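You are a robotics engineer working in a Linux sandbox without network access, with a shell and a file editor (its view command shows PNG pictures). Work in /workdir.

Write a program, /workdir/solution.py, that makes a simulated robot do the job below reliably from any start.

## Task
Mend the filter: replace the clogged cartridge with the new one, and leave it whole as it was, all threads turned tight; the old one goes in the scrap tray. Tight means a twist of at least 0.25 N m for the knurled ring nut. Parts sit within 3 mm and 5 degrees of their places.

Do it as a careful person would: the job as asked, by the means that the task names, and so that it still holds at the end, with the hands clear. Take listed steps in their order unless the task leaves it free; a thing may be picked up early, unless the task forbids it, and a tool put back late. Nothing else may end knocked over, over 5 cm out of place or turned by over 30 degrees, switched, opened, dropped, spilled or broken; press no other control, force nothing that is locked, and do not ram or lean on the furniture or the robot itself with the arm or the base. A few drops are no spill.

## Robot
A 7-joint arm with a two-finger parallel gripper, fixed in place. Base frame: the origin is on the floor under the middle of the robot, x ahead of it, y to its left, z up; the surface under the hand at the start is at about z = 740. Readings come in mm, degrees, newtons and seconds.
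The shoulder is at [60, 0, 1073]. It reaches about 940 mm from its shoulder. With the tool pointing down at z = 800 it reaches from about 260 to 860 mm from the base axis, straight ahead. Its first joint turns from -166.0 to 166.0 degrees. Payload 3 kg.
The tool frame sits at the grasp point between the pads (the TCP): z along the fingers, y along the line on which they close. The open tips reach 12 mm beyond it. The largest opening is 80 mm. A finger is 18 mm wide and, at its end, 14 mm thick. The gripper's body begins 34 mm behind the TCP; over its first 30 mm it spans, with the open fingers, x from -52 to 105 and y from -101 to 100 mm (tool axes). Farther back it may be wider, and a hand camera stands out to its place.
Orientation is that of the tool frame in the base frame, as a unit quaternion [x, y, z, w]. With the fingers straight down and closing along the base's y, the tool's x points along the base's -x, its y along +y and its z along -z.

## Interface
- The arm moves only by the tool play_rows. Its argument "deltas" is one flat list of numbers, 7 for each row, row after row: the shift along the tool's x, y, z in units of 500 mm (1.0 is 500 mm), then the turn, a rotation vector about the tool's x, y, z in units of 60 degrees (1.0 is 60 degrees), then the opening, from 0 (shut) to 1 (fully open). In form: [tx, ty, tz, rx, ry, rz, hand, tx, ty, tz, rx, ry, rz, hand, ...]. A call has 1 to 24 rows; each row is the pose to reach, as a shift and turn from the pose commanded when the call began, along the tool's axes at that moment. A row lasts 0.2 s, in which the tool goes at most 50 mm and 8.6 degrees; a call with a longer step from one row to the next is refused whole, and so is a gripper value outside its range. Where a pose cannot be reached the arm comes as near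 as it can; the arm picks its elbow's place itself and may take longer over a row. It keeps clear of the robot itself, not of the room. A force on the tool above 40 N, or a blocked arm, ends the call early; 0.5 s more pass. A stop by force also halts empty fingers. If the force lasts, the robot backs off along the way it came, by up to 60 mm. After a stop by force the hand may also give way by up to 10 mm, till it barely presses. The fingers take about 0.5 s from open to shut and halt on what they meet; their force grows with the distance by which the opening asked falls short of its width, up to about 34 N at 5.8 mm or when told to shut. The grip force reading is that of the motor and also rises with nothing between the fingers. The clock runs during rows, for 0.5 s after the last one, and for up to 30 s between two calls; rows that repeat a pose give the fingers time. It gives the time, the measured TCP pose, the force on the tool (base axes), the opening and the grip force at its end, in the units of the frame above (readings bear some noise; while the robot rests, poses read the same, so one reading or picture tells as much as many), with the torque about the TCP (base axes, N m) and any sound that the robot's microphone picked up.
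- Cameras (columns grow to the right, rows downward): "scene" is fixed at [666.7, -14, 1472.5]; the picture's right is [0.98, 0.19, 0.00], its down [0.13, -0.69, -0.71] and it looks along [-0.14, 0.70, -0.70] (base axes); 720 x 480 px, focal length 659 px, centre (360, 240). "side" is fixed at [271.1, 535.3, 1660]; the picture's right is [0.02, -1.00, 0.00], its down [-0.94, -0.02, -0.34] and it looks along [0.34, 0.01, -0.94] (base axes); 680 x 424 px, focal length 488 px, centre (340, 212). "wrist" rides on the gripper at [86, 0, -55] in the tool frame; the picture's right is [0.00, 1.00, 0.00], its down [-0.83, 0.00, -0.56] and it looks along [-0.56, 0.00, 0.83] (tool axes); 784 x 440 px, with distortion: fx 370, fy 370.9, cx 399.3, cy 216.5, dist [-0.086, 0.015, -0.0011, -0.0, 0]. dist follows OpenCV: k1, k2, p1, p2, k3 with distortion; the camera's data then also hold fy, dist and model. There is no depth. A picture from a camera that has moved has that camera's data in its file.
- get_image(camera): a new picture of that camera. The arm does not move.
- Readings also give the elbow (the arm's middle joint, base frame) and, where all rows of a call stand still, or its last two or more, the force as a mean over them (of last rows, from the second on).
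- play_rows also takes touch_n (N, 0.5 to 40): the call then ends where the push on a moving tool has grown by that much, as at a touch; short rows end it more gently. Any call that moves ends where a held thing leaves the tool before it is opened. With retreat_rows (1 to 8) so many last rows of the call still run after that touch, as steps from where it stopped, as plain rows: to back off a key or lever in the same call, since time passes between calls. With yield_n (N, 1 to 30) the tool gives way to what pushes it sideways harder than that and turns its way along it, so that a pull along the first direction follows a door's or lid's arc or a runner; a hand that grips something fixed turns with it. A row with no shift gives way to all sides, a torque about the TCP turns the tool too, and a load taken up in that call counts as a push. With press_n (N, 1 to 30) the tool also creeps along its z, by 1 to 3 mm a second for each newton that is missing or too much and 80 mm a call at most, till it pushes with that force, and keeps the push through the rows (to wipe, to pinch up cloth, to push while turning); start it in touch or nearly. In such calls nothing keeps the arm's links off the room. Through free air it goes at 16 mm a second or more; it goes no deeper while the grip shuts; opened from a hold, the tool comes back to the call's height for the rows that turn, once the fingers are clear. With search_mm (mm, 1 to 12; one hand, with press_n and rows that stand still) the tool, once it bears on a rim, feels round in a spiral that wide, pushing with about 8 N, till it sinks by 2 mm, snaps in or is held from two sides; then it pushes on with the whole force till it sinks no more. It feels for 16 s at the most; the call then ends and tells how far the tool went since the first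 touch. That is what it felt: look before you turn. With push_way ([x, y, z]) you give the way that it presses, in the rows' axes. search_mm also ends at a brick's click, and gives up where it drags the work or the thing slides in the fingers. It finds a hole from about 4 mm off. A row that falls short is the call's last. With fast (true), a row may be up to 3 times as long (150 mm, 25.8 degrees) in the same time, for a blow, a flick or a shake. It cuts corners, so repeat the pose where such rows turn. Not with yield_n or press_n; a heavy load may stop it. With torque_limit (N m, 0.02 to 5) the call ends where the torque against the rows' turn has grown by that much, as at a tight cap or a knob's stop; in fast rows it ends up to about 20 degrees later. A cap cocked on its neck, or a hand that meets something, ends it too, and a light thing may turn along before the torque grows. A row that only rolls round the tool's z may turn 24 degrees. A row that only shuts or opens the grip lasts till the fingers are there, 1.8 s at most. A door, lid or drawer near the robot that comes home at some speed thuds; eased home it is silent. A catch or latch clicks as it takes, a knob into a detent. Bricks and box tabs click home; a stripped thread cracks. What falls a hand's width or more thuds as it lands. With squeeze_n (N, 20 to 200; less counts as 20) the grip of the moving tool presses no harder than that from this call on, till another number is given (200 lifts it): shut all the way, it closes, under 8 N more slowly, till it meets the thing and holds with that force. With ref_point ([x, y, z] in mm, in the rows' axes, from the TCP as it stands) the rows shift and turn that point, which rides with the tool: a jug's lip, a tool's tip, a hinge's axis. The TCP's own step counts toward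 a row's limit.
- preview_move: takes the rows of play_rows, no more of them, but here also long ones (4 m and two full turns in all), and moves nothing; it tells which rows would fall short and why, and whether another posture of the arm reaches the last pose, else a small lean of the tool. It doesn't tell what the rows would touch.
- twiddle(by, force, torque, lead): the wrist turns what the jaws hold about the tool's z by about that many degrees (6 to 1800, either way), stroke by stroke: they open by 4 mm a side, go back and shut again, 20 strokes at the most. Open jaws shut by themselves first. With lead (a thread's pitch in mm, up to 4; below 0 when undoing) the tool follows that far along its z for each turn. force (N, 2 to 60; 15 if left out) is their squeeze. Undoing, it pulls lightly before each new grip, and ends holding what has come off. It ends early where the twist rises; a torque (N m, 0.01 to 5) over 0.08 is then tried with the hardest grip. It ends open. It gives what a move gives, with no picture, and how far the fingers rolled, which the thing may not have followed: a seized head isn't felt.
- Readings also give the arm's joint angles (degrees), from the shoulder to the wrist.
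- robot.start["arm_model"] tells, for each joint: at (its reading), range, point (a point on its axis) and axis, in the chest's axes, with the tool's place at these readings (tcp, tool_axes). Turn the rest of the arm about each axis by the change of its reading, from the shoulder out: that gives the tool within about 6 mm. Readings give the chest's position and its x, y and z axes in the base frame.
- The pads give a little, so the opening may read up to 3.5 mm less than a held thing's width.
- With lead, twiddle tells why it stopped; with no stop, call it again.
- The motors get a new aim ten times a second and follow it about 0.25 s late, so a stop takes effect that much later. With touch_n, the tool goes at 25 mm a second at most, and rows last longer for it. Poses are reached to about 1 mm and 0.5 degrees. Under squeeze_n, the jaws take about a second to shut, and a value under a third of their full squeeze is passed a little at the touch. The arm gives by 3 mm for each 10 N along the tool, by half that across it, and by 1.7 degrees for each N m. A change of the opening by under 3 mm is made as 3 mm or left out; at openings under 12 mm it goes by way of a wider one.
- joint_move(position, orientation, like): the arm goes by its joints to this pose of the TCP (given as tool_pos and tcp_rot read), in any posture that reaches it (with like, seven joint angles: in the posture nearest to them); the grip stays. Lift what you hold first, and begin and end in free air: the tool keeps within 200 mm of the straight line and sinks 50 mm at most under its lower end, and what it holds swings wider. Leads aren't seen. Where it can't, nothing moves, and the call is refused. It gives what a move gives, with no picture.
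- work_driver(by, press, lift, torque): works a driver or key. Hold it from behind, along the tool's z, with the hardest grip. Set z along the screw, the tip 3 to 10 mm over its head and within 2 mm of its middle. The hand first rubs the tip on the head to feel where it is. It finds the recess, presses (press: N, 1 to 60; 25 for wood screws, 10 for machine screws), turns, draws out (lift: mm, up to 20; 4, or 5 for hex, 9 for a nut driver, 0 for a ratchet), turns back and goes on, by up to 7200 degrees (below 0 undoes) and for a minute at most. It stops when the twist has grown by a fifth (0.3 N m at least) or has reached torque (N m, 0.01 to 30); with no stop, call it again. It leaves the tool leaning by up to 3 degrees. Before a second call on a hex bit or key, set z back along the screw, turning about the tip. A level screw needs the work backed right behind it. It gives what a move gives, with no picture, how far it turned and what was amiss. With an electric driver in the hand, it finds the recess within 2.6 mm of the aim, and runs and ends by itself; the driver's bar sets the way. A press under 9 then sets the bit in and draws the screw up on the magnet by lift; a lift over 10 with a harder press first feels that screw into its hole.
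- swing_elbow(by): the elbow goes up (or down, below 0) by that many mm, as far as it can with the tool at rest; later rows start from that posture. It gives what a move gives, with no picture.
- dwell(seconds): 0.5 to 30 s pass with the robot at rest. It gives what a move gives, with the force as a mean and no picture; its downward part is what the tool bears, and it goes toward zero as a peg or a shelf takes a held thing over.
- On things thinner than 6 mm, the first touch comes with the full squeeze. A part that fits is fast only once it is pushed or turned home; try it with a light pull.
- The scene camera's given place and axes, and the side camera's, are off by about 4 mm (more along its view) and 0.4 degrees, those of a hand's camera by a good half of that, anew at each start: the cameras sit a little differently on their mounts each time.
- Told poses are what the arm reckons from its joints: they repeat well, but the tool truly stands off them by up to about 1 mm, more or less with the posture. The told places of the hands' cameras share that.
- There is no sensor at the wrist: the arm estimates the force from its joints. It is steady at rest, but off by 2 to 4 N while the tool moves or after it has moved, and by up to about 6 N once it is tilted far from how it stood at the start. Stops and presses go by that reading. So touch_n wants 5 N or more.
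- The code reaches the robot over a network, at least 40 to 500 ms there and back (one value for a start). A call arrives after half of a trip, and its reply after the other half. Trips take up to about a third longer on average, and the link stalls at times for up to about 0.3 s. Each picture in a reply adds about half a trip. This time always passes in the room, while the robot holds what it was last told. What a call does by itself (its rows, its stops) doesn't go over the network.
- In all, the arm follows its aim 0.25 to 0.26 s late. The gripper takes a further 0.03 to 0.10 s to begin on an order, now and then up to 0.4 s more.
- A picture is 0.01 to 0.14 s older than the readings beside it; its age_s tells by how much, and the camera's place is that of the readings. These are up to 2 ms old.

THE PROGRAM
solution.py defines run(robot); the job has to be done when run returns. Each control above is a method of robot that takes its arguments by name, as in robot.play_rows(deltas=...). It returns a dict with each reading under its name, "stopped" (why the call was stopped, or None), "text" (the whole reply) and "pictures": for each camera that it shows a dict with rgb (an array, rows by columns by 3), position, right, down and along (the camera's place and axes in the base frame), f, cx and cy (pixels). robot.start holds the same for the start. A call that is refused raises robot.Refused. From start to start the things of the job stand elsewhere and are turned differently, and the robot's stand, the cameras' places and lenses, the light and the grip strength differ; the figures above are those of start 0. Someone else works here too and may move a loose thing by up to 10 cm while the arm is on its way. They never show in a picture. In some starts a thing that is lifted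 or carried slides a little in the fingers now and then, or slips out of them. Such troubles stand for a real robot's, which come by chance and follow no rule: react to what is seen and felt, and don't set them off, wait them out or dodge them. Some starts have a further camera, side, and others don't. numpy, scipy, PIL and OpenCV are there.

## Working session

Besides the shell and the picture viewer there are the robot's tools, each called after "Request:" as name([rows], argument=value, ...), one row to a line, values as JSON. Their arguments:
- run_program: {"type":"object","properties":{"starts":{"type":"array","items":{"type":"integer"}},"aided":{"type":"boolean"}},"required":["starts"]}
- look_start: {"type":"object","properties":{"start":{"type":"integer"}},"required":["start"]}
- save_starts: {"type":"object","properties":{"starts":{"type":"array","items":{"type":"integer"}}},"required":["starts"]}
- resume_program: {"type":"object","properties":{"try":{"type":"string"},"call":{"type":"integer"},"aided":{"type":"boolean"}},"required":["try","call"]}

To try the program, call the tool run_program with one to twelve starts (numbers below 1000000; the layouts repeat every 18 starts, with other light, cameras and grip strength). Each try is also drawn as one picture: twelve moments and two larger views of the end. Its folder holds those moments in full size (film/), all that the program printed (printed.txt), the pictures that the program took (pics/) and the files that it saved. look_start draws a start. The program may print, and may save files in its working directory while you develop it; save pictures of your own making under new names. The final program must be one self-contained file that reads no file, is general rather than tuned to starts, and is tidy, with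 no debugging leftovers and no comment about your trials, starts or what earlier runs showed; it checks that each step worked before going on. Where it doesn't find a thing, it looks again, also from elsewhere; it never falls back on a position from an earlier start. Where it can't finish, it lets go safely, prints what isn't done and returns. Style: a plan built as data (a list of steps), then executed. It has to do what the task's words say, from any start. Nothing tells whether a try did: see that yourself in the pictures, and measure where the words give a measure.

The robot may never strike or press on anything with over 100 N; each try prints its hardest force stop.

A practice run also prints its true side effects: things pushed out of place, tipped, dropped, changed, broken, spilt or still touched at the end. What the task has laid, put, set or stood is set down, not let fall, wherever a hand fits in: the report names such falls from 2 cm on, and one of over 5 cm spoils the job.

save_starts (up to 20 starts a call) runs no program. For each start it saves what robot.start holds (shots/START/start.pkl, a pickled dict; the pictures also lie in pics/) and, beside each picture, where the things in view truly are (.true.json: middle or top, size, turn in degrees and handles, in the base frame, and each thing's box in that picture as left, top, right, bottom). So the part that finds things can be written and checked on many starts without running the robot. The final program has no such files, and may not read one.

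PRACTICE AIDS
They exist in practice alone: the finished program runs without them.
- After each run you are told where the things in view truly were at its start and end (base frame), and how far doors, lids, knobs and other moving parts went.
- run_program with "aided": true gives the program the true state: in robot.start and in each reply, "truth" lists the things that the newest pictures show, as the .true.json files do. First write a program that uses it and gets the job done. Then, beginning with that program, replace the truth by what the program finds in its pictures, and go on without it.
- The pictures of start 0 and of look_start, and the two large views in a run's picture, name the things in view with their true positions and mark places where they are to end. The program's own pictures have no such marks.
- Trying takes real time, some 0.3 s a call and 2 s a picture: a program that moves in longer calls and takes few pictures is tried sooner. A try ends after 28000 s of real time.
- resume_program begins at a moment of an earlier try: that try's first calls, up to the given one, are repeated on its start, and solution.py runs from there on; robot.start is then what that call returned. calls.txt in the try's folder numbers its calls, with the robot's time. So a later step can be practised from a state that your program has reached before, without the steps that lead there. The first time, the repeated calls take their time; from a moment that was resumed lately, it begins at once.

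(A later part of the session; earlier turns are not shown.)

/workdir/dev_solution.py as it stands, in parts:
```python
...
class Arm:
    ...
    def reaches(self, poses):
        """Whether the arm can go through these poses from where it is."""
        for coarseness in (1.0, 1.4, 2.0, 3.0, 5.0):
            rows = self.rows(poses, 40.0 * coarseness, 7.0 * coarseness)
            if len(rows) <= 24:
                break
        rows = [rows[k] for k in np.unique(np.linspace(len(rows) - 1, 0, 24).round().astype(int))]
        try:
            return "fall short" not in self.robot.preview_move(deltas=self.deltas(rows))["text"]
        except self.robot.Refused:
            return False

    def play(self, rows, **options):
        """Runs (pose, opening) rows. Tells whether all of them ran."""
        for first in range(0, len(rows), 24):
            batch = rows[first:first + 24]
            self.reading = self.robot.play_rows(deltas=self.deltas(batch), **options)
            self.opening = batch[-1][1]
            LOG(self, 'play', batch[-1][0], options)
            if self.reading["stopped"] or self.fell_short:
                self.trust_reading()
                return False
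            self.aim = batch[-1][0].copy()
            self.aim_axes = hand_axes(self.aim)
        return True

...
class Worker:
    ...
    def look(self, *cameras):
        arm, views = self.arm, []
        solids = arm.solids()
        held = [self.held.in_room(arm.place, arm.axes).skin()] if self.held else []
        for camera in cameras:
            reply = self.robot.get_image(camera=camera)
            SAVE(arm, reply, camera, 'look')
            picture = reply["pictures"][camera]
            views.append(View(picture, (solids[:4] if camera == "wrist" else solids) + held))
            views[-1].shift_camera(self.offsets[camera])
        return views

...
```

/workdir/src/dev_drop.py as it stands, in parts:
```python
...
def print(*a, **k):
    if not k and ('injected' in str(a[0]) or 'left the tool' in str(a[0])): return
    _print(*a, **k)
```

View /workdir/v/t.png

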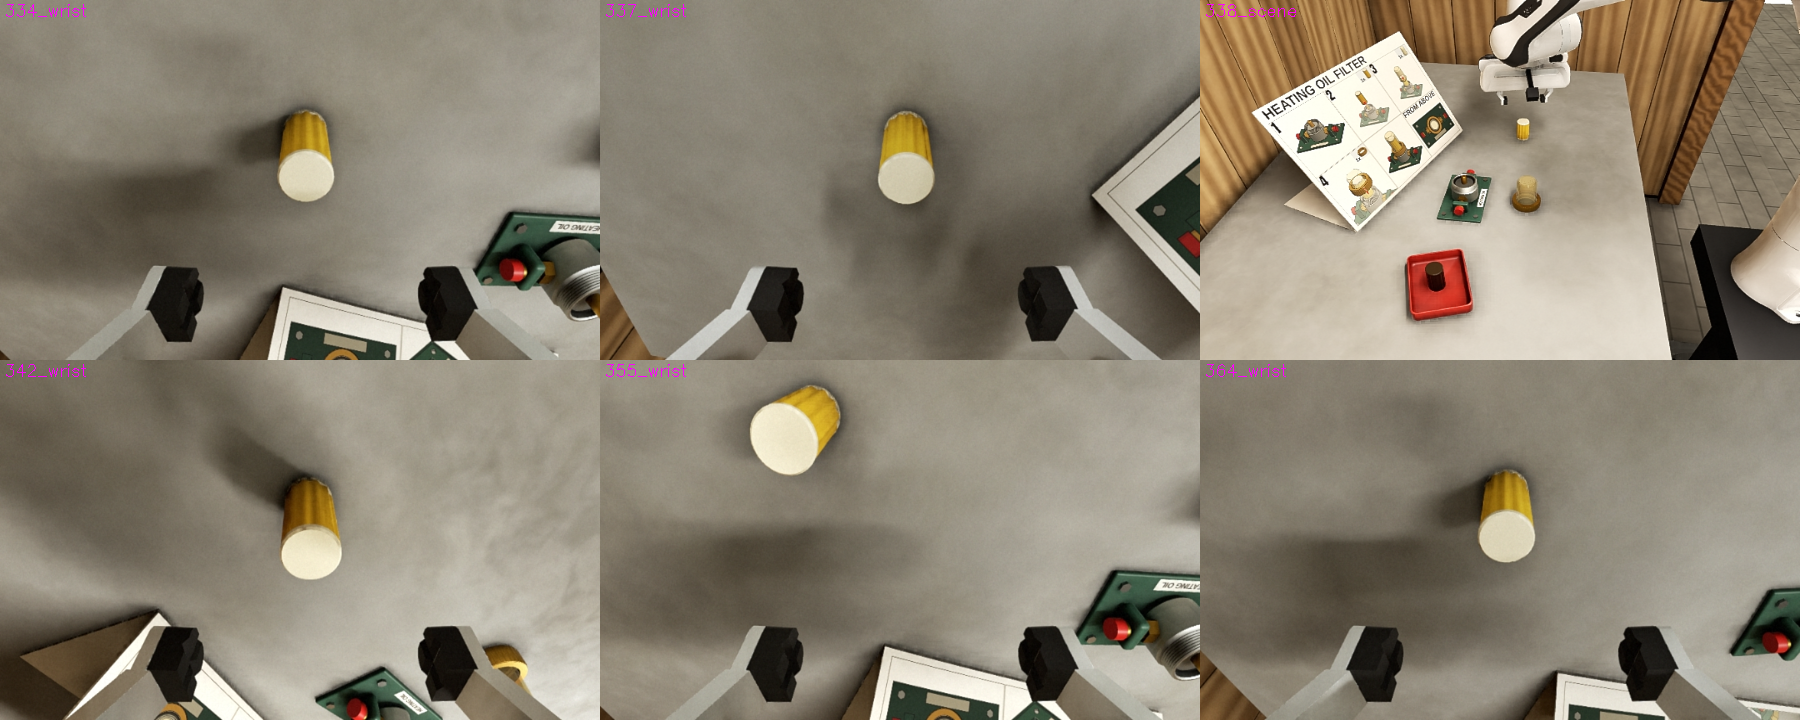

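Request:
resume_program(try="034_start2009", call=265, aided=true)

```text
start 2009: the program crashed; ended at 482 s after 1 calls; force stops 0; side effects: oilf bowl is still touched; picture: runs/035_start2009/film.png
truly, at the start (base frame, mm): new cartridge middle [602.0, 274.0, 767.0], turned 145.0 degrees; filter dome middle [665.0, 382.0, 827.0], turned -45.0 degrees; knurled ring nut middle [665.0, 382.0, 793.0], turned -45.0 degrees; clogged cartridge middle [665.0, 382.0, 817.0], turned -45.0 degrees; oilf scrap top [515.0, 508.0, 744.0], turned -4.0 degrees
truly, at the end (base frame, mm): new cartridge middle [602.0, 274.0, 767.0], turned 145.0 degrees; filter dome middle [501.0, 361.0, 778.0], turned -36.0 degrees; knurled ring nut middle [500.0, 363.0, 749.0], turned 180.0 degrees; clogged cartridge middle [664.0, 382.0, 817.0], turned -43.0 degrees; oilf scrap top [515.0, 508.0, 744.0], turned -4.0 degrees; scrap tray middle [515.0, 508.0, 754.0], turned -4.0 degrees; leaflet middle [806.0, 657.0, 873.0], turned -34.0 degrees
{'time': 481.6, 'tool_pos': [502.2, 359.8, 816.4], 'wrist_force': [-1.6, -0.5, 2.7], 'width': 40.1, 'grip_force': 22.0, 'stopped': "stopped in row 6: the force on the tool changed by as much as was asked; the commanded pose now lies on the row's line, as far along as the tool got"}
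time: 481.6
tool_pos: [502.2, 359.8, 816.4]
tcp_rot: [-0.335, 0.942, 0.004, 0.003]
wrist_force: [-1.6, -0.5, 2.7]
ft_torque: [-0.01, -0.29, 0.02]
width: 40.1
grip_force: 22.0
joint angles: [33.9, 27.5, 5.0, 122.9, -4.1, 29.3, 2.7]
elbow: [237.9, 128.1, 1314.9]
joints allow a turn about the tool's z of: [160.0, -250.0]
chest position: [-0.2, 0.0, 1073.0]
chest axes: [[1.0, 0.0, 0.0], [0.0, 1.0, 0.0], [0.0, 0.0, 1.0]]
stopped in row 6: the force on the tool changed by as much as was asked; the commanded pose now lies on the row's line, as far along as the tool got
Traceback (most recent call last):
  File "solution.py", line 7, in run
    print([(t['name'], t['centre'], t['tilt']) for t in r.get('truth') or []])
                       ~^^^^^^^^^^
KeyError: 'centre'
```

```bash
cd /workdir; cp final_solution.py solution.py; cmp solution.py runs/034_start2009/solution.py && echo restored
```

```text
restored
```

Request:
run_program(starts=[2012,2013,2014,2015,2016,2017,2018,2019,2020,2021,2022,2023])

```text
start 2012: the program ran to its end; ended at 1025 s after 541 calls; force stops 0; side effects: none; picture: runs/036_start2012/film.png
truly, at the start (base frame, mm): new cartridge middle [818.0, 270.0, 767.0], turned 118.0 degrees; filter dome middle [665.0, 382.0, 827.0], turned -45.0 degrees; knurled ring nut middle [665.0, 382.0, 793.0], turned -45.0 degrees; clogged cartridge middle [665.0, 382.0, 817.0], turned -45.0 degrees; oilf scrap top [412.0, 497.0, 744.0], turned -10.0 degrees
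truly, at the end (base frame, mm): new cartridge middle [665.0, 382.0, 817.0], turned 120.0 degrees; filter dome middle [664.0, 382.0, 827.0], turned -50.0 degrees; knurled ring nut middle [665.0, 382.0, 793.0], turned -25.0 degrees; clogged cartridge middle [413.0, 500.0, 771.0], turned -24.0 degrees; oilf scrap top [412.0, 497.0, 744.0], turned -10.0 degrees; scrap tray middle [412.0, 497.0, 754.0], turned -10.0 degrees; leaflet middle [856.0, 520.0, 873.0], turned -29.0 degrees

start 2013: the program ran to its end; ended at 1039 s after 515 calls; force stops 0; side effects: none; picture: runs/036_start2013/film.png
truly, at the start (base frame, mm): new cartridge middle [688.0, 402.0, 767.0], turned -92.0 degrees; filter dome middle [594.0, 523.0, 827.0], turned -45.0 degrees; knurled ring nut middle [594.0, 523.0, 793.0], turned -45.0 degrees; clogged cartridge middle [594.0, 523.0, 817.0], turned -45.0 degrees; oilf scrap top [491.0, 680.0, 744.0], turned -54.0 degrees
truly, at the end (base frame, mm): new cartridge middle [594.0, 523.0, 817.0], turned -91.0 degrees; filter dome middle [594.0, 523.0, 827.0], turned -63.0 degrees; knurled ring nut middle [594.0, 523.0, 793.0], turned -38.0 degrees; clogged cartridge middle [494.0, 684.0, 771.0], turned -47.0 degrees; oilf scrap top [491.0, 680.0, 744.0], turned -54.0 degrees; scrap tray middle [491.0, 680.0, 754.0], turned -54.0 degrees

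start 2014: the program ran to its end; ended at 1092 s after 523 calls; force stops 0; side effects: none; picture: runs/036_start2014/film.png
truly, at the start (base frame, mm): new cartridge middle [678.0, 539.0, 767.0], turned -80.0 degrees; filter dome middle [665.0, 382.0, 827.0], turned -45.0 degrees; knurled ring nut middle [665.0, 382.0, 793.0], turned -45.0 degrees; clogged cartridge middle [665.0, 382.0, 817.0], turned -45.0 degrees; oilf scrap top [448.0, 552.0, 744.0], turned -66.0 degrees; scrap tray middle [448.0, 552.0, 754.0], turned -66.0 degrees
truly, at the end (base frame, mm): new cartridge middle [665.0, 381.0, 817.0], turned -79.0 degrees; filter dome middle [665.0, 382.0, 827.0], turned -47.0 degrees; knurled ring nut middle [665.0, 382.0, 793.0], turned -12.0 degrees; clogged cartridge middle [448.0, 555.0, 771.0], turned -53.0 degrees; oilf scrap top [448.0, 552.0, 744.0], turned -66.0 degrees; scrap tray middle [448.0, 552.0, 754.0], turned -66.0 degrees

start 2015: the program ran to its end; ended at 965 s after 527 calls; force stops 0; side effects: none; picture: runs/036_start2015/film.png
truly, at the start (base frame, mm): new cartridge middle [742.0, 271.0, 767.0], turned -105.0 degrees; filter dome middle [629.0, 346.0, 827.0], turned -45.0 degrees; knurled ring nut middle [629.0, 346.0, 793.0], turned -45.0 degrees; clogged cartridge middle [629.0, 346.0, 817.0], turned -45.0 degrees; oilf scrap top [410.0, 462.0, 744.0], turned -55.0 degrees; scrap tray middle [410.0, 462.0, 754.0], turned -55.0 degrees
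truly, at the end (base frame, mm): new cartridge middle [630.0, 346.0, 817.0], turned -104.0 degrees; filter dome middle [629.0, 347.0, 827.0], turned -45.0 degrees; knurled ring nut middle [629.0, 346.0, 793.0], turned -14.0 degrees; clogged cartridge middle [412.0, 466.0, 771.0], turned -39.0 degrees; oilf scrap top [410.0, 462.0, 744.0], turned -55.0 degrees; scrap tray middle [410.0, 462.0, 754.0], turned -55.0 degrees

start 2016: the program ran to its end; ended at 1113 s after 526 calls; force stops 0; side effects: none; picture: runs/036_start2016/film.png
truly, at the start (base frame, mm): new cartridge middle [760.0, 477.0, 767.0], turned 65.0 degrees; filter dome middle [594.0, 523.0, 827.0], turned -45.0 degrees; knurled ring nut middle [594.0, 523.0, 793.0], turned -45.0 degrees; clogged cartridge middle [594.0, 523.0, 817.0], turned -45.0 degrees; oilf scrap top [424.0, 633.0, 744.0], turned -73.0 degrees
truly, at the end (base frame, mm): new cartridge middle [593.0, 523.0, 817.0], turned 64.0 degrees; filter dome middle [594.0, 523.0, 827.0], turned -45.0 degrees; knurled ring nut middle [594.0, 523.0, 793.0], turned -58.0 degrees; clogged cartridge middle [427.0, 638.0, 771.0], turned -44.0 degrees; oilf scrap top [424.0, 633.0, 744.0], turned -73.0 degrees; scrap tray middle [424.0, 633.0, 754.0], turned -73.0 degrees

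start 2017: the program ran to its end; ended at 967 s after 554 calls; force stops 0; side effects: none; picture: runs/036_start2017/film.png
truly, at the start (base frame, mm): new cartridge middle [539.0, -56.0, 767.0], turned 127.0 degrees; filter dome middle [640.0, -50.0, 827.0], turned -90.0 degrees; knurled ring nut middle [640.0, -50.0, 793.0], turned -90.0 degrees; clogged cartridge middle [640.0, -50.0, 817.0], turned -90.0 degrees; oilf scrap top [671.0, 145.0, 744.0], turned -66.0 degrees; scrap tray middle [671.0, 145.0, 754.0], turned -66.0 degrees
truly, at the end (base frame, mm): new cartridge middle [640.0, -50.0, 817.0], turned 127.0 degrees; filter dome middle [640.0, -50.0, 827.0], turned -95.0 degrees; knurled ring nut middle [640.0, -50.0, 793.0], turned -62.0 degrees; clogged cartridge middle [677.0, 145.0, 759.0], turned 149.0 degrees; oilf scrap top [672.0, 145.0, 744.0], turned -66.0 degrees; scrap tray middle [672.0, 145.0, 754.0], turned -66.0 degrees
Trouble while trying to put the clogged cartridge in the scrap tray: stopped in row 14: the held thing left the tool; the commanded pose is now the measured one

start 2018: the program ran to its end; ended at 1190 s after 630 calls; force stops 1, the hardest at 40 N; side effects: none; picture: runs/036_start2018/film.png
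truly, at the start (base frame, mm): new cartridge middle [775.0, -322.0, 767.0], turned 144.0 degrees; filter dome middle [640.0, -150.0, 827.0], turned -90.0 degrees; knurled ring nut middle [640.0, -150.0, 793.0], turned -90.0 degrees; clogged cartridge middle [640.0, -150.0, 817.0], turned -90.0 degrees; oilf scrap top [579.0, 111.0, 744.0], turned -63.0 degrees; scrap tray middle [579.0, 111.0, 754.0], turned -63.0 degrees
truly, at the end (base frame, mm): new cartridge middle [640.0, -150.0, 817.0], turned 157.0 degrees; filter dome middle [641.0, -150.0, 827.0], turned -93.0 degrees; knurled ring nut middle [640.0, -150.0, 793.0], turned -97.0 degrees; clogged cartridge middle [581.0, 113.0, 771.0], turned -79.0 degrees; oilf scrap top [579.0, 111.0, 744.0], turned -63.0 degrees; scrap tray middle [579.0, 111.0, 754.0], turned -63.0 degrees
Trouble while trying to fit the new cartridge: stopped in row 1: the held thing left the tool; the commanded pose is now the measured one

start 2019: the program ran to its end; ended at 1029 s after 536 calls; force stops 0; side effects: none; picture: runs/036_start2019/film.png
truly, at the start (base frame, mm): new cartridge middle [682.0, 276.0, 767.0], turned 169.0 degrees; filter dome middle [594.0, 382.0, 827.0], turned -45.0 degrees; knurled ring nut middle [594.0, 382.0, 793.0], turned -45.0 degrees; clogged cartridge middle [594.0, 382.0, 817.0], turned -45.0 degrees; oilf scrap top [426.0, 487.0, 744.0], turned -40.0 degrees; scrap tray middle [426.0, 487.0, 754.0], turned -40.0 degrees
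truly, at the end (base frame, mm): new cartridge middle [594.0, 382.0, 817.0], turned 168.0 degrees; filter dome middle [594.0, 381.0, 827.0], turned -45.0 degrees; knurled ring nut middle [594.0, 382.0, 793.0], turned -11.0 degrees; clogged cartridge middle [428.0, 491.0, 771.0], turned -42.0 degrees; oilf scrap top [426.0, 487.0, 744.0], turned -40.0 degrees; scrap tray middle [426.0, 487.0, 754.0], turned -40.0 degrees
Trouble while trying to fit the new cartridge: the new cartridge is no longer where it was

start 2020: the program ran to its end; ended at 974 s after 498 calls; force stops 0; side effects: none; picture: runs/036_start2020/film.png
truly, at the start (base frame, mm): new cartridge middle [654.0, -174.0, 767.0], turned -79.0 degrees; filter dome middle [640.0, -50.0, 827.0], turned -90.0 degrees; knurled ring nut middle [640.0, -50.0, 793.0], turned -90.0 degrees; clogged cartridge middle [640.0, -50.0, 817.0], turned -90.0 degrees; oilf scrap top [655.0, 141.0, 744.0], turned -74.0 degrees
truly, at the end (base frame, mm): new cartridge middle [641.0, -50.0, 817.0], turned -79.0 degrees; filter dome middle [640.0, -50.0, 827.0], turned -90.0 degrees; knurled ring nut middle [640.0, -50.0, 793.0], turned -58.0 degrees; clogged cartridge middle [660.0, 144.0, 771.0], turned -86.0 degrees; oilf scrap top [655.0, 141.0, 744.0], turned -74.0 degrees; scrap tray middle [655.0, 141.0, 754.0], turned -74.0 degrees; leaflet middle [876.0, -147.0, 873.0], turned -98.0 degrees

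start 2021: the program ran to its end; ended at 948 s after 501 calls; force stops 0; side effects: none; picture: runs/036_start2021/film.png
truly, at the start (base frame, mm): new cartridge middle [522.0, 338.0, 767.0], turned -121.0 degrees; filter dome middle [594.0, 453.0, 827.0], turned -45.0 degrees; knurled ring nut middle [594.0, 453.0, 793.0], turned -45.0 degrees; clogged cartridge middle [594.0, 453.0, 817.0], turned -45.0 degrees; oilf scrap top [442.0, 611.0, 744.0], turned -11.0 degrees
truly, at the end (base frame, mm): new cartridge middle [594.0, 453.0, 817.0], turned -121.0 degrees; filter dome middle [594.0, 453.0, 827.0], turned -51.0 degrees; knurled ring nut middle [594.0, 453.0, 793.0], turned -53.0 degrees; clogged cartridge middle [444.0, 615.0, 771.0], turned -27.0 degrees; oilf scrap top [442.0, 611.0, 744.0], turned -11.0 degrees; scrap tray middle [442.0, 611.0, 754.0], turned -11.0 degrees

start 2022: the program ran to its end; ended at 966 s after 557 calls; force stops 0; side effects: none; picture: runs/036_start2022/film.png
truly, at the start (base frame, mm): new cartridge middle [564.0, -715.0, 767.0], turned 64.0 degrees; filter dome middle [523.0, -594.0, 827.0], turned -135.0 degrees; knurled ring nut middle [523.0, -594.0, 793.0], turned -135.0 degrees; clogged cartridge middle [523.0, -594.0, 817.0], turned -135.0 degrees; oilf scrap top [571.0, -369.0, 744.0], turned -94.0 degrees; scrap tray middle [571.0, -369.0, 754.0], turned -94.0 degrees
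truly, at the end (base frame, mm): new cartridge middle [523.0, -594.0, 817.0], turned 68.0 degrees; filter dome middle [524.0, -594.0, 827.0], turned -138.0 degrees; knurled ring nut middle [523.0, -594.0, 793.0], turned -141.0 degrees; clogged cartridge middle [571.0, -370.0, 771.0], turned -118.0 degrees; oilf scrap top [571.0, -369.0, 744.0], turned -94.0 degrees; scrap tray middle [571.0, -369.0, 754.0], turned -94.0 degrees

start 2023: the program ran to its end; ended at 977 s after 538 calls; force stops 0; side effects: none; picture: runs/036_start2023/film.png
truly, at the start (base frame, mm): new cartridge middle [542.0, -407.0, 767.0], turned -72.0 degrees; filter dome middle [640.0, -150.0, 827.0], turned -90.0 degrees; knurled ring nut middle [640.0, -150.0, 793.0], turned -90.0 degrees; clogged cartridge middle [640.0, -150.0, 817.0], turned -90.0 degrees; oilf scrap top [638.0, 95.0, 744.0], turned -71.0 degrees
truly, at the end (base frame, mm): new cartridge middle [640.0, -150.0, 817.0], turned -74.0 degrees; filter dome middle [640.0, -151.0, 827.0], turned -91.0 degrees; knurled ring nut middle [640.0, -150.0, 793.0], turned -65.0 degrees; clogged cartridge middle [641.0, 96.0, 771.0], turned -82.0 degrees; oilf scrap top [638.0, 95.0, 744.0], turned -71.0 degrees; scrap tray middle [638.0, 95.0, 754.0], turned -71.0 degrees; leaflet middle [855.0, -246.0, 873.0], turned -108.0 degrees
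```

```bash
cd /workdir; for s in 2018 2017; do echo == $s; grep -n dwell runs/036_start$s/calls.txt; n=$(grep dwell runs/036_start$s/calls.txt | head -1 | cut -d' ' -f1); sed -n "$((n-8)),$((n+75))p" runs/036_start$s/calls.txt | sed 's/ s / /; s/play_rows/P/; s/preview_move/v/; s/get_image/I/' | tr '\n' ';'; echo; ls runs/036_start$s/pics | grep png | sed 's/.png//' | tr '\n' ' '; echo; done
```

```text
== 2018
357:357 630.8 s dwell
349 618.5 P;350 619.9 P;351 623.2 P;352 625.1 P;353 626.5 P;354 627.6 P;355 628.0 v;356 628.6 P;357 630.8 dwell;358 632.2 P;359 632.5 v;360 635.8 P;361 637.4 P;362 637.7 v;363 641.0 P;364 641.3 I;365 641.8 v;366 645.3 P;367 645.5 I;368 646.5 v;369 648.2 P;370 648.5 I;371 648.9 v;372 652.5 P;373 652.7 I;374 653.7 I;375 654.1 I;376 656.4 v;377 659.0 P;378 659.2 I;379 659.9 v;380 665.5 P;381 667.2 P;382 667.4 I;383 669.1 P;384 670.3 P;385 672.8 P;386 675.3 P;387 676.8 P;388 678.1 P;389 678.5 v;390 680.4 P;391 683.9 P;392 685.0 P;393 686.8 P;394 687.8 swing_elbow;395 689.2 P;396 689.4 v;397 692.2 P;398 692.4 I;399 692.9 v;400 696.5 P;401 696.7 I;402 697.6 I;403 698.0 I;404 700.1 v;405 702.7 P;406 702.9 I;407 703.6 v;408 709.2 P;409 710.9 P;410 711.1 I;411 712.9 P;412 714.0 P;413 716.6 P;414 718.5 P;415 719.8 P;416 721.0 P;417 721.5 v;418 725.2 P;419 728.6 P;420 729.7 P;421 731.3 P;422 732.9 swing_elbow;423 734.2 P;424 734.5 v;425 738.1 P;426 738.3 I;427 738.8 v;428 742.4 P;429 742.6 I;430 743.8 I;431 744.2 I;432 746.3 v;
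000_scene 000_side 000_wrist 001_wrist 002_scene 003_side 005_wrist 006_scene 007_side 012_wrist 013_scene 014_side 015_scene 016_side 019_wrist 023_wrist 063_wrist 064_scene 065_side 314_wrist 317_wrist 318_scene 319_side 320_wrist 321_scene 322_side 325_wrist 326_scene 327_side 338_wrist 339_scene 340_side 347_wrist 350_wrist 351_scene 352_side 356_wrist 359_wrist 360_scene 361_side 364_wrist 381_wrist 384_wrist 385_scene 386_side 389_wrist 409_wrist 412_wrist 415_wrist 418_wrist 419_scene 420_side 423_wrist 427_wrist 444_wrist 447_wrist 448_scene 449_side 452_wrist 456_wrist 473_wrist 476_wrist 477_scene 478_side 481_wrist 508_wrist 511_wrist 512_scene 513_side 516_wrist 678_wrist 681_wrist 682_scene 683_side 
== 2017
305:305 498.6 s dwell
297 484.9 P;298 485.9 P;299 488.2 P;300 490.2 P;301 491.3 P;302 492.7 P;303 493.3 v;304 496.6 P;305 498.6 dwell;306 499.6 P;307 499.8 v;308 503.3 P;309 504.7 P;310 504.8 v;311 508.4 P;312 508.5 I;313 508.7 v;314 512.1 P;315 512.1 I;316 512.8 I;317 512.9 I;318 515.1 I;319 515.3 I;320 515.4 I;321 516.0 v;322 517.1 P;323 517.3 I;324 518.8 P;325 519.7 P;326 522.1 P;327 524.2 P;328 525.3 P;329 526.7 P;330 527.2 v;331 528.4 P;332 528.4 I;333 528.6 I;334 528.7 I;335 533.5 P;336 534.5 P;337 536.0 P;338 537.2 P;339 537.3 v;340 538.5 P;341 538.5 I;342 538.8 v;343 542.1 P;344 542.2 I;345 542.9 I;346 543.0 I;347 546.2 P;348 546.4 v;349 549.0 P;350 549.0 I;351 549.2 v;352 552.6 P;353 552.6 I;354 553.6 I;355 553.8 I;356 556.3 v;357 561.2 P;358 561.3 I;359 562.8 P;360 563.7 P;361 566.0 P;362 568.0 P;363 569.1 P;364 572.3 P;365 574.3 P;366 575.4 P;367 576.4 P;368 576.6 v;369 579.6 P;370 580.3 P;371 581.3 P;372 586.5 P;373 587.7 P;374 588.6 P;375 588.7 v;376 589.9 P;377 591.0 P;378 592.6 P;379 595.2 P;380 595.9 P;
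000_scene 000_side 000_wrist 001_wrist 002_scene 003_side 005_wrist 006_scene 007_side 012_wrist 013_scene 014_side 015_scene 016_side 019_wrist 023_wrist 047_wrist 048_scene 049_side 054_wrist 057_wrist 058_scene 059_side 062_wrist 327_wrist 330_wrist 331_scene 332_side 333_wrist 334_scene 335_side 354_wrist 357_wrist 358_scene 359_side 360_wrist 361_scene 362_side 365_wrist 374_wrist 375_scene 376_side 383_wrist 386_wrist 387_scene 388_side 392_wrist 395_wrist 396_scene 397_side 400_wrist 427_wrist 430_wrist 431_scene 432_side 435_wrist 598_wrist 601_wrist 602_scene 603_side 
```

View /workdir/runs/036_start2018/film.png

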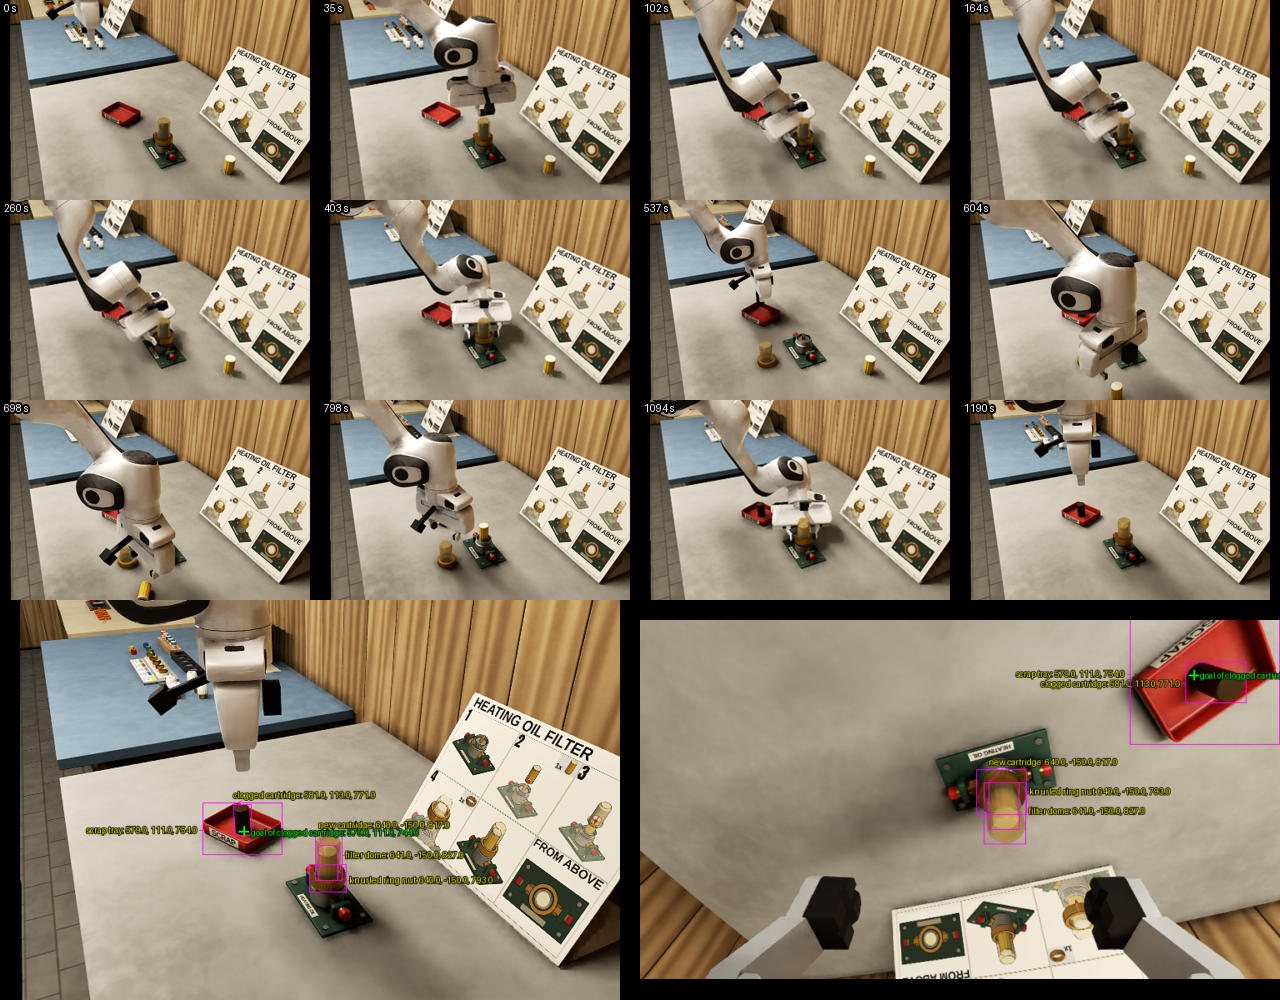

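```bash
cd /workdir; cat > solution.py <<'E'
def run(robot):
    r = robot.start
    print(r['text'][:1200])
    for cam in ('scene', 'wrist'):
        r = robot.get_image(camera=cam)
        print([(t['name'], t.get('centre'), t.get('yaw'), t.get('tilt')) for t in r.get('truth') or []])
E
```

```text
(no output)
```

Request:
resume_program(try="036_start2018", call=386, aided=true)

```text
start 2018: the program ran to its end; ended at 676 s after 2 calls; force stops 1, the hardest at 40 N; side effects: oilf new is still touched; picture: runs/037_start2018/film.png
truly, at the start (base frame, mm): new cartridge middle [775.0, -322.0, 767.0], turned 144.0 degrees; filter dome middle [640.0, -150.0, 827.0], turned -90.0 degrees; knurled ring nut middle [640.0, -150.0, 793.0], turned -90.0 degrees; clogged cartridge middle [640.0, -150.0, 817.0], turned -90.0 degrees; oilf scrap top [579.0, 111.0, 744.0], turned -63.0 degrees; scrap tray middle [579.0, 111.0, 754.0], turned -63.0 degrees
truly, at the end (base frame, mm): new cartridge middle [566.0, -257.0, 755.0], turned 157.0 degrees; filter dome middle [510.0, -149.0, 777.0], turned -93.0 degrees; knurled ring nut middle [511.0, -149.0, 749.0], turned 87.0 degrees; clogged cartridge middle [581.0, 113.0, 771.0], turned -79.0 degrees; oilf scrap top [579.0, 111.0, 744.0], turned -63.0 degrees; scrap tray middle [579.0, 111.0, 754.0], turned -63.0 degrees; leaflet middle [971.0, -214.0, 873.0], turned -90.0 degrees
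time: 675.3
tool_pos: [566.3, -257.0, 758.1]
tcp_rot: [0.834, 0.551, 0.002, -0.002]
wrist_force: [0.5, -1.0, -0.1]
mean force: [0.44, -1.01, -0.09]
ft_torque: [0.42, -0.15, 0.1]
width: 28.6
grip_force: 38.6
joint angles: [-8.2, 37.1, -16.9, 120.0, 24.0, 26.1, 69.5]
elbow: [307.9, -59.9, 1277.1]
joints allow a turn about the tool's z of: [70.0, -330.0]
chest position: [0.0, -0.0, 1073.0]
chest axes: [[1.0, 0.0, 0.0], [0.0, 1.0, 0.0], [0.0, 0.0, 1.0]]
stops so far: 1, the hardest at 40 N
[('new cartridge', [566.0, -257.0, 755.0], 157.0, 90), ('filter dome', [510.0, -149.0, 777.0], -93.0, 0), ('knurled ring nut', [511.0, -149.0, 749.0], 87.0, 0), ('clogged cartridge', [581.0, 113.0, 771.0], -79.0, 0), ('oilf scrap', None, -63.0, None), ('scrap tray', [579.0, 111.0, 754.0], -63.0, 0), ('leaflet', [971.0, -214.0, 873.0], -90.0, 0)]
[('new cartridge', [566.0, -257.0, 755.0], 157.0, 90), ('filter dome', [510.0, -149.0, 777.0], -93.0, 0), ('knurled ring nut', [511.0, -149.0, 749.0], 87.0, 0), ('clogged cartridge', [581.0, 113.0, 771.0], -79.0, 0), ('oilf scrap', None, -63.0, None), ('scrap tray', [579.0, 111.0, 754.0], -63.0, 0), ('leaflet', [971.0, -214.0, 873.0], -90.0, 0)]
```

```bash
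cd /workdir; cp solution.py probe.py; cp final_solution.py solution.py; cmp solution.py runs/036_start2018/solution.py && echo restored; ls runs/037*/pics
```

```text
restored
437_scene.json
437_scene.png
438_wrist.json
438_wrist.png
```

```bash
cd /workdir; cat > solution.py <<'E'
def run(robot):
    r = robot.start
    print(' | '.join(l for l in r['text'].split('\n') if not l.startswith(('chest', 'elbow', 'joints allow')))[:900])
E
sed -n 1,356p runs/036_start2018/calls.txt | awk '{d=$2-p; p=$2; s=$4; sub("play_rows","P",s); sub("preview_move","v",s); sub("get_image","I",s); sub("swing_elbow","E",s); printf "%s:%s%.1f ", $1,s,d}'
```

```text
1:I0.2 2:I0.4 3:I0.4 4:P3.5 5:I0.3 6:I0.4 7:I0.4 8:P6.0 9:v0.2 10:P1.6 11:I0.2 12:I0.4 13:I0.4 14:I0.4 15:I0.4 16:v0.5 17:P2.9 18:I0.3 19:v0.4 20:P3.6 21:I0.2 22:v0.6 23:P1.3 24:P1.6 25:P1.5 26:P3.2 27:P0.9 28:v0.3 29:P2.5 30:P1.6 31:P0.9 32:P2.5 33:P2.0 34:P1.4 35:P3.3 36:P2.2 37:P1.8 38:P1.1 39:v0.3 40:P3.8 41:P1.1 42:P1.0 43:P2.5 44:P2.5 45:P1.3 46:P3.3 47:P2.0 48:P1.3 49:P1.2 50:v0.3 51:P2.8 52:I0.2 53:I0.4 54:I0.4 55:P2.3 56:v0.3 57:P5.0 58:P1.5 59:P2.6 60:P3.0 61:P1.3 62:P1.2 63:P2.7 64:P2.9 65:P1.4 66:P1.1 67:P2.4 68:P2.9 69:P1.4 70:P1.1 71:P2.6 72:P3.0 73:P1.3 74:P1.2 75:P2.5 76:P3.5 77:P1.3 78:P1.2 79:P2.5 80:P3.2 81:P1.3 82:P1.2 83:P2.4 84:P3.0 85:P1.3 86:P1.2 87:P2.3 88:P2.8 89:P1.3 90:P1.2 91:P2.3 92:P2.9 93:P1.4 94:P1.1 95:P2.6 96:P2.9 97:P1.4 98:P1.1 99:P2.5 100:P3.0 101:P1.3 102:P1.2 103:P2.5 104:P3.0 105:P1.3 106:P1.1 107:P2.6 108:P3.0 109:P1.3 110:P1.2 111:P2.5 112:P3.0 113:P1.4 114:P1.1 115:P2.6 116:P3.2 117:P1.3 118:P1.2 119:P2.7 120:P3.0 121:P1.3 122:P1.1 123:P2.6 124:P3.0 125:P1.3 126:P1.2 127:P2.3 128:P3.0 129:P1.3 130:P1.1 131:P2.6 132:P3.0 133:P1.3 134:P1.2 135:P2.3 136:P3.0 137:P1.3 138:P1.2 139:P2.5 140:E1.2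 141:P3.0 142:P1.3 143:P1.2 144:P2.5 145:P3.1 146:P1.4 147:P1.1 148:P2.5 149:P3.0 150:P1.3 151:P1.2 152:P2.5 153:P3.0 154:P1.3 155:P1.2 156:P2.5 157:P2.9 158:P1.4 159:P1.1 160:P2.5 161:P2.9 162:P1.4 163:P1.1 164:P2.6 165:P3.2 166:P1.3 167:P1.2 168:P2.7 169:P2.7 170:P1.4 171:P1.1 172:P2.5 173:P3.4 174:P1.4 175:P1.1 176:P2.6 177:P2.9 178:P1.4 179:P1.1 180:P2.8 181:E1.1 182:P3.0 183:P1.3 184:P1.2 185:P2.5 186:P2.9 187:P1.4 188:P1.1 189:P2.7 190:P3.0 191:P1.3 192:P1.2 193:P2.3 194:P3.0 195:P1.3 196:P1.2 197:P2.5 198:P3.2 199:P1.3 200:P1.2 201:P2.5 202:P2.8 203:P1.3 204:P1.2 205:P2.3 206:P2.9 207:P1.4 208:P1.1 209:P2.6 210:P2.9 211:P1.3 212:P1.2 213:P2.5 214:P3.2 215:P1.3 216:P1.2 217:P2.5 218:P3.2 219:P1.4 220:P1.1 221:P2.6 222:P3.0 223:P1.3 224:P1.2 225:P2.5 226:E1.2 227:P3.0 228:P1.3 229:P1.2 230:P2.5 231:P2.8 232:P1.3 233:P1.2 234:P2.5 235:P3.0 236:P1.4 237:P1.1 238:P2.5 239:P3.0 240:P1.3 241:P1.2 242:P2.5 243:P3.0 244:P1.3 245:P1.2 246:P2.3 247:P3.0 248:P1.3 249:P1.4 250:P2.3 251:P1.2 252:P2.1 253:E1.3 254:v0.4 255:P4.1 256:P1.4 257:P1.1 258:P2.6 259:P1.7 260:P1.4 261:P2.3 262:v0.5 263:P3.8 264:P3.4 265:P1.3 266:P1.3 267:E1.1 268:P1.3 269:v0.3 270:P2.4 271:I0.2 272:v0.5 273:P3.5 274:I0.3 275:I1.6 276:I0.4 277:I1.6 278:I0.5 279:I0.4 280:v0.6 281:P3.5 282:I0.3 283:I0.4 284:I0.4 285:v0.7 286:P2.7 287:P1.4 288:P1.1 289:P2.6 290:P1.9 291:P1.4 292:P1.5 293:v0.8 294:P4.7 295:I0.3 296:I0.4 297:I0.4 298:P4.9 299:P1.2 300:P1.5 301:P1.4 302:v0.2 303:P1.8 304:I0.2 305:v0.5 306:P3.5 307:I0.2 308:I1.2 309:I0.4 310:P3.2 311:v0.4 312:P4.0 313:I0.2 314:v0.5 315:P3.5 316:I0.3 317:I0.9 318:I0.4 319:v2.0 320:P2.5 321:I0.3 322:P1.7 323:P1.1 324:P2.6 325:P1.9 326:P1.4 327:P1.1 328:v0.5 329:P3.7 330:P3.4 331:P1.6 332:P1.6 333:E1.0 334:P1.4 335:v0.3 336:P2.5 337:I0.2 338:v0.5 339:P3.5 340:I0.3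 341:I1.2 342:I0.4 343:v2.1 344:P4.7 345:I0.3 346:P1.7 347:P1.1 348:P2.6 349:P1.9 350:P1.4 351:P3.3 352:P1.9 353:P1.4 354:P1.1 355:v0.4 356:P0.6 
```

Request:
resume_program(try="036_start2018", call=356)

```text
start 2018: the program ran to its end; ended at 629 s after 0 calls; force stops 1, the hardest at 40 N; side effects: none; picture: runs/038_start2018/film.png
truly, at the start (base frame, mm): new cartridge middle [775.0, -322.0, 767.0], turned 144.0 degrees; filter dome middle [640.0, -150.0, 827.0], turned -90.0 degrees; knurled ring nut middle [640.0, -150.0, 793.0], turned -90.0 degrees; clogged cartridge middle [640.0, -150.0, 817.0], turned -90.0 degrees; oilf scrap top [579.0, 111.0, 744.0], turned -63.0 degrees; scrap tray middle [579.0, 111.0, 754.0], turned -63.0 degrees
truly, at the end (base frame, mm): new cartridge middle [565.0, -257.0, 755.0], turned 157.0 degrees; filter dome middle [510.0, -149.0, 777.0], turned -93.0 degrees; knurled ring nut middle [511.0, -149.0, 749.0], turned 87.0 degrees; clogged cartridge middle [581.0, 113.0, 771.0], turned -79.0 degrees; oilf scrap top [579.0, 111.0, 744.0], turned -63.0 degrees; leaflet middle [971.0, -214.0, 873.0], turned -90.0 degrees; scrap tray middle [579.0, 111.0, 754.0], turned -63.0 degrees
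time: 628.6 | tool_pos: [534.3, -325.7, 815.1] | tcp_rot: [0.293, 0.956, -0.001, -0.002] | wrist_force: [0.2, -1.3, -0.2] | ft_torque: [0.05, -0.23, 0.02] | width: 0.0 | grip_force: 30.8 | joint angles: [-31.7, 28.4, -2.6, 121.2, 2.2, 30.6, -1.8] | stops so far: 1, the hardest at 40 N | stopped in row 1: the held thing left the tool; the commanded pose is now the measured one
```

```bash
cd /workdir; cp solution.py probe.py; cp final_solution.py solution.py
```

```text
(no output)
```

```bash
cd /workdir; cp probe.py solution.py
```

```text
(no output)
```

Request:
resume_program(try="036_start2018", call=33)

```text
start 2018: the program ran to its end; ended at 42 s after 0 calls; force stops 1, the hardest at 40 N; side effects: oilf bowl is still touched; picture: runs/039_start2018/film.png
truly, at the start (base frame, mm): new cartridge middle [775.0, -322.0, 767.0], turned 144.0 degrees; filter dome middle [640.0, -150.0, 827.0], turned -90.0 degrees; knurled ring nut middle [640.0, -150.0, 793.0], turned -90.0 degrees; clogged cartridge middle [640.0, -150.0, 817.0], turned -90.0 degrees; oilf scrap top [579.0, 111.0, 744.0], turned -63.0 degrees; scrap tray middle [579.0, 111.0, 754.0], turned -63.0 degrees
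truly, at the end (base frame, mm): new cartridge middle [775.0, -322.0, 767.0], turned 144.0 degrees; filter dome middle [640.0, -150.0, 827.0], turned -90.0 degrees; knurled ring nut middle [640.0, -150.0, 793.0], turned -90.0 degrees; clogged cartridge middle [640.0, -150.0, 817.0], turned -90.0 degrees; oilf scrap top [579.0, 111.0, 744.0], turned -63.0 degrees; scrap tray middle [579.0, 111.0, 754.0], turned -63.0 degrees; leaflet middle [971.0, -214.0, 873.0], turned -90.0 degrees
time: 42.0 | tool_pos: [640.6, -148.1, 843.5] | tcp_rot: [-0.612, 0.791, 0.0, -0.001] | wrist_force: [-0.2, -0.3, -1.0] | mean force: [2.83, -1.23, -1.47] | ft_torque: [0.15, -0.26, -0.04] | width: 40.5 | grip_force: 39.7 | joint angles: [-19.2, 27.9, 4.9, 116.5, -4.1, 35.8, -87.0] | stops so far: 1, the hardest at 40 N | stopped in row 5: the force on the tool passed its limit at 40 N (the readings are from after the stop); the commanded pose is now the measured one
```

Request:
resume_program(try="036_start2018", call=36)

```text
start 2018: the program ran to its end; ended at 49 s after 0 calls; force stops 1, the hardest at 40 N; side effects: oilf bowl is still touched; picture: runs/040_start2018/film.png
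truly, at the start (base frame, mm): new cartridge middle [775.0, -322.0, 767.0], turned 144.0 degrees; filter dome middle [640.0, -150.0, 827.0], turned -90.0 degrees; knurled ring nut middle [640.0, -150.0, 793.0], turned -90.0 degrees; clogged cartridge middle [640.0, -150.0, 817.0], turned -90.0 degrees; oilf scrap top [579.0, 111.0, 744.0], turned -63.0 degrees; scrap tray middle [579.0, 111.0, 754.0], turned -63.0 degrees
truly, at the end (base frame, mm): new cartridge middle [775.0, -322.0, 767.0], turned 144.0 degrees; filter dome middle [640.0, -150.0, 827.0], turned -90.0 degrees; knurled ring nut middle [640.0, -150.0, 794.0], turned -90.0 degrees; clogged cartridge middle [640.0, -150.0, 817.0], turned -90.0 degrees; oilf scrap top [579.0, 111.0, 744.0], turned -63.0 degrees; scrap tray middle [579.0, 111.0, 754.0], turned -63.0 degrees; leaflet middle [971.0, -214.0, 873.0], turned -90.0 degrees
time: 48.9 | tool_pos: [635.3, -148.5, 843.5] | tcp_rot: [0.126, 0.992, -0.001, 0.003] | wrist_force: [-2.1, -3.4, 0.4] | mean force: [-0.45, -1.79, -0.87] | ft_torque: [-0.63, -0.09, -0.38] | width: 40.5 | grip_force: 39.7 | joint angles: [-3.3, 27.6, -11.1, 117.8, 8.7, 35.1, -5.8] | stops so far: 1, the hardest at 40 N
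```

Request:
resume_program(try="036_start2018", call=47)

```text
start 2018: the program ran to its end; ended at 70 s after 0 calls; force stops 1, the hardest at 40 N; side effects: oilf bowl is still touched; picture: runs/041_start2018/film.png
truly, at the start (base frame, mm): new cartridge middle [775.0, -322.0, 767.0], turned 144.0 degrees; filter dome middle [640.0, -150.0, 827.0], turned -90.0 degrees; knurled ring nut middle [640.0, -150.0, 793.0], turned -90.0 degrees; clogged cartridge middle [640.0, -150.0, 817.0], turned -90.0 degrees; oilf scrap top [579.0, 111.0, 744.0], turned -63.0 degrees; scrap tray middle [579.0, 111.0, 754.0], turned -63.0 degrees
truly, at the end (base frame, mm): new cartridge middle [775.0, -322.0, 767.0], turned 144.0 degrees; filter dome middle [640.0, -150.0, 827.0], turned -90.0 degrees; knurled ring nut middle [640.0, -150.0, 793.0], turned -90.0 degrees; clogged cartridge middle [640.0, -150.0, 817.0], turned -90.0 degrees; oilf scrap top [579.0, 111.0, 744.0], turned -63.0 degrees; scrap tray middle [579.0, 111.0, 754.0], turned -63.0 degrees; leaflet middle [971.0, -214.0, 873.0], turned -90.0 degrees
time: 69.6 | tool_pos: [640.2, -149.8, 843.3] | tcp_rot: [0.126, 0.992, 0.0, 0.003] | wrist_force: [0.9, 0.0, -0.6] | mean force: [0.82, -0.12, -0.56] | ft_torque: [0.24, 0.12, -0.04] | width: 40.5 | grip_force: 39.7 | joint angles: [-1.5, 28.4, -13.0, 116.6, 10.5, 35.7, -7.0] | stops so far: 1, the hardest at 40 N
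```

```bash
cd /workdir; cp final_solution.py solution.py
```

```text
(no output)
```

View /workdir/runs/036_start2017/film.png

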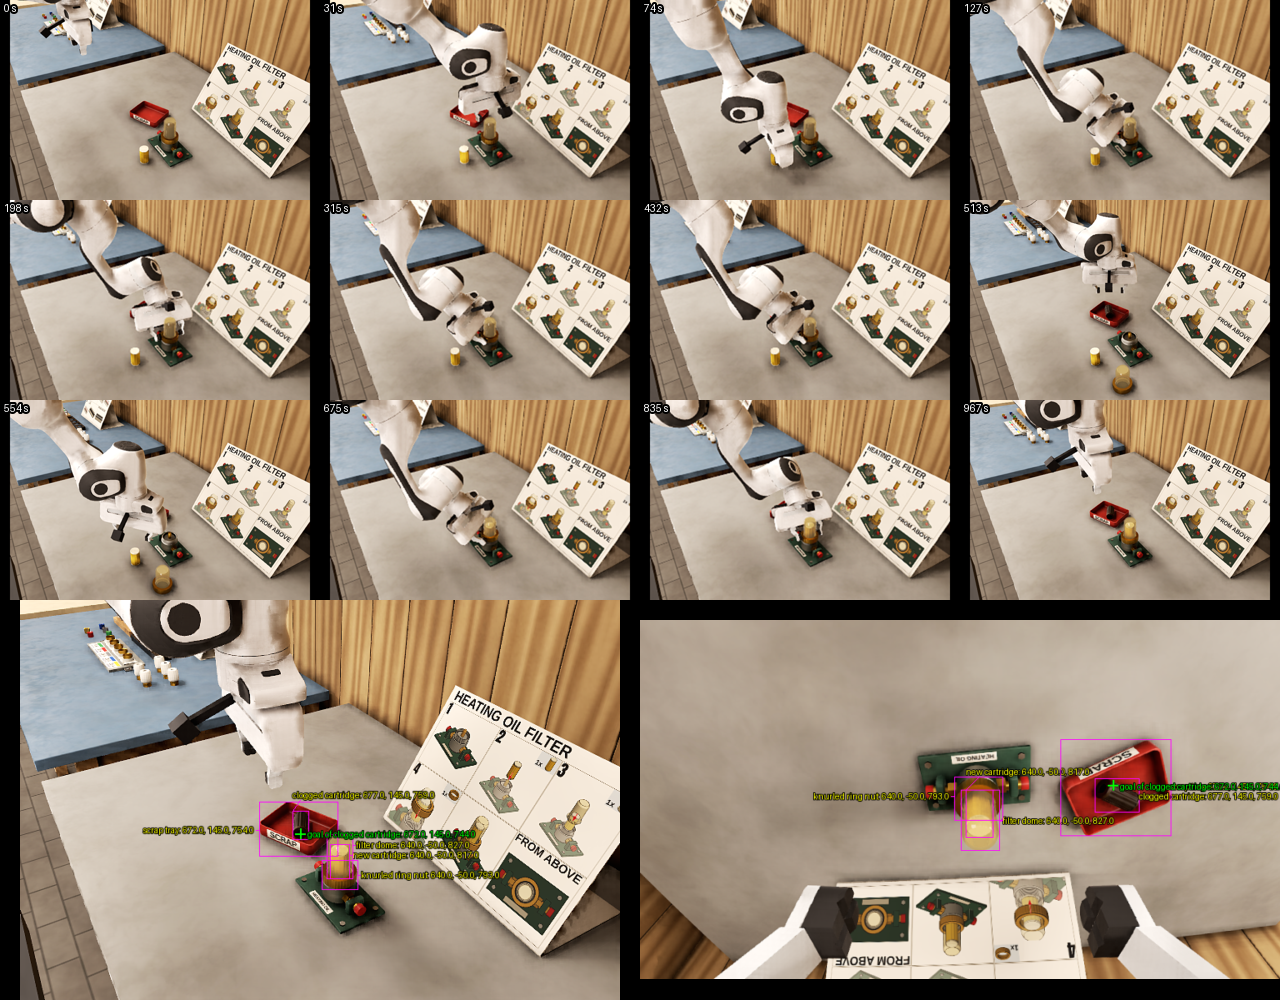

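```bash
cd /workdir; for r in runs/034_* runs/036_*; do cmp -s solution.py $r/solution.py || echo "differs $r"; done; ls -d runs/034_* runs/036_* | wc -l; python3 -m py_compile solution.py && wc -l solution.py; grep -E "^(import|from) " solution.py; grep -l "Not done" runs/03[46]_*/printed.txt; cat runs/03[46]_*/printed.txt | cut -c1-125 | sed -E 's/row [0-9]+/row N/' | sort | uniq -c
```

```text
24
1579 solution.py
from collections import deque
from contextlib import contextmanager, suppress
from dataclasses import dataclass, field
from itertools import islice, product
import cv2
import numpy as np
from scipy.spatial.transform import Rotation
      1 Trouble while trying to fit the new cartridge: stopped in row N: the held thing left the tool; the commanded pose is now the
      2 Trouble while trying to fit the new cartridge: stopped in row N: the held thing left the tool; the commanded pose is now the 
      1 Trouble while trying to fit the new cartridge: the fingers did not get hold of the new cartridge
      2 Trouble while trying to fit the new cartridge: the new cartridge is no longer where it was
      1 Trouble while trying to put the clogged cartridge in the scrap tray: stopped in row N: the held thing left the tool; the com
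      1 Trouble while trying to set the dome and its nut aside: the dome met something on its way down
```

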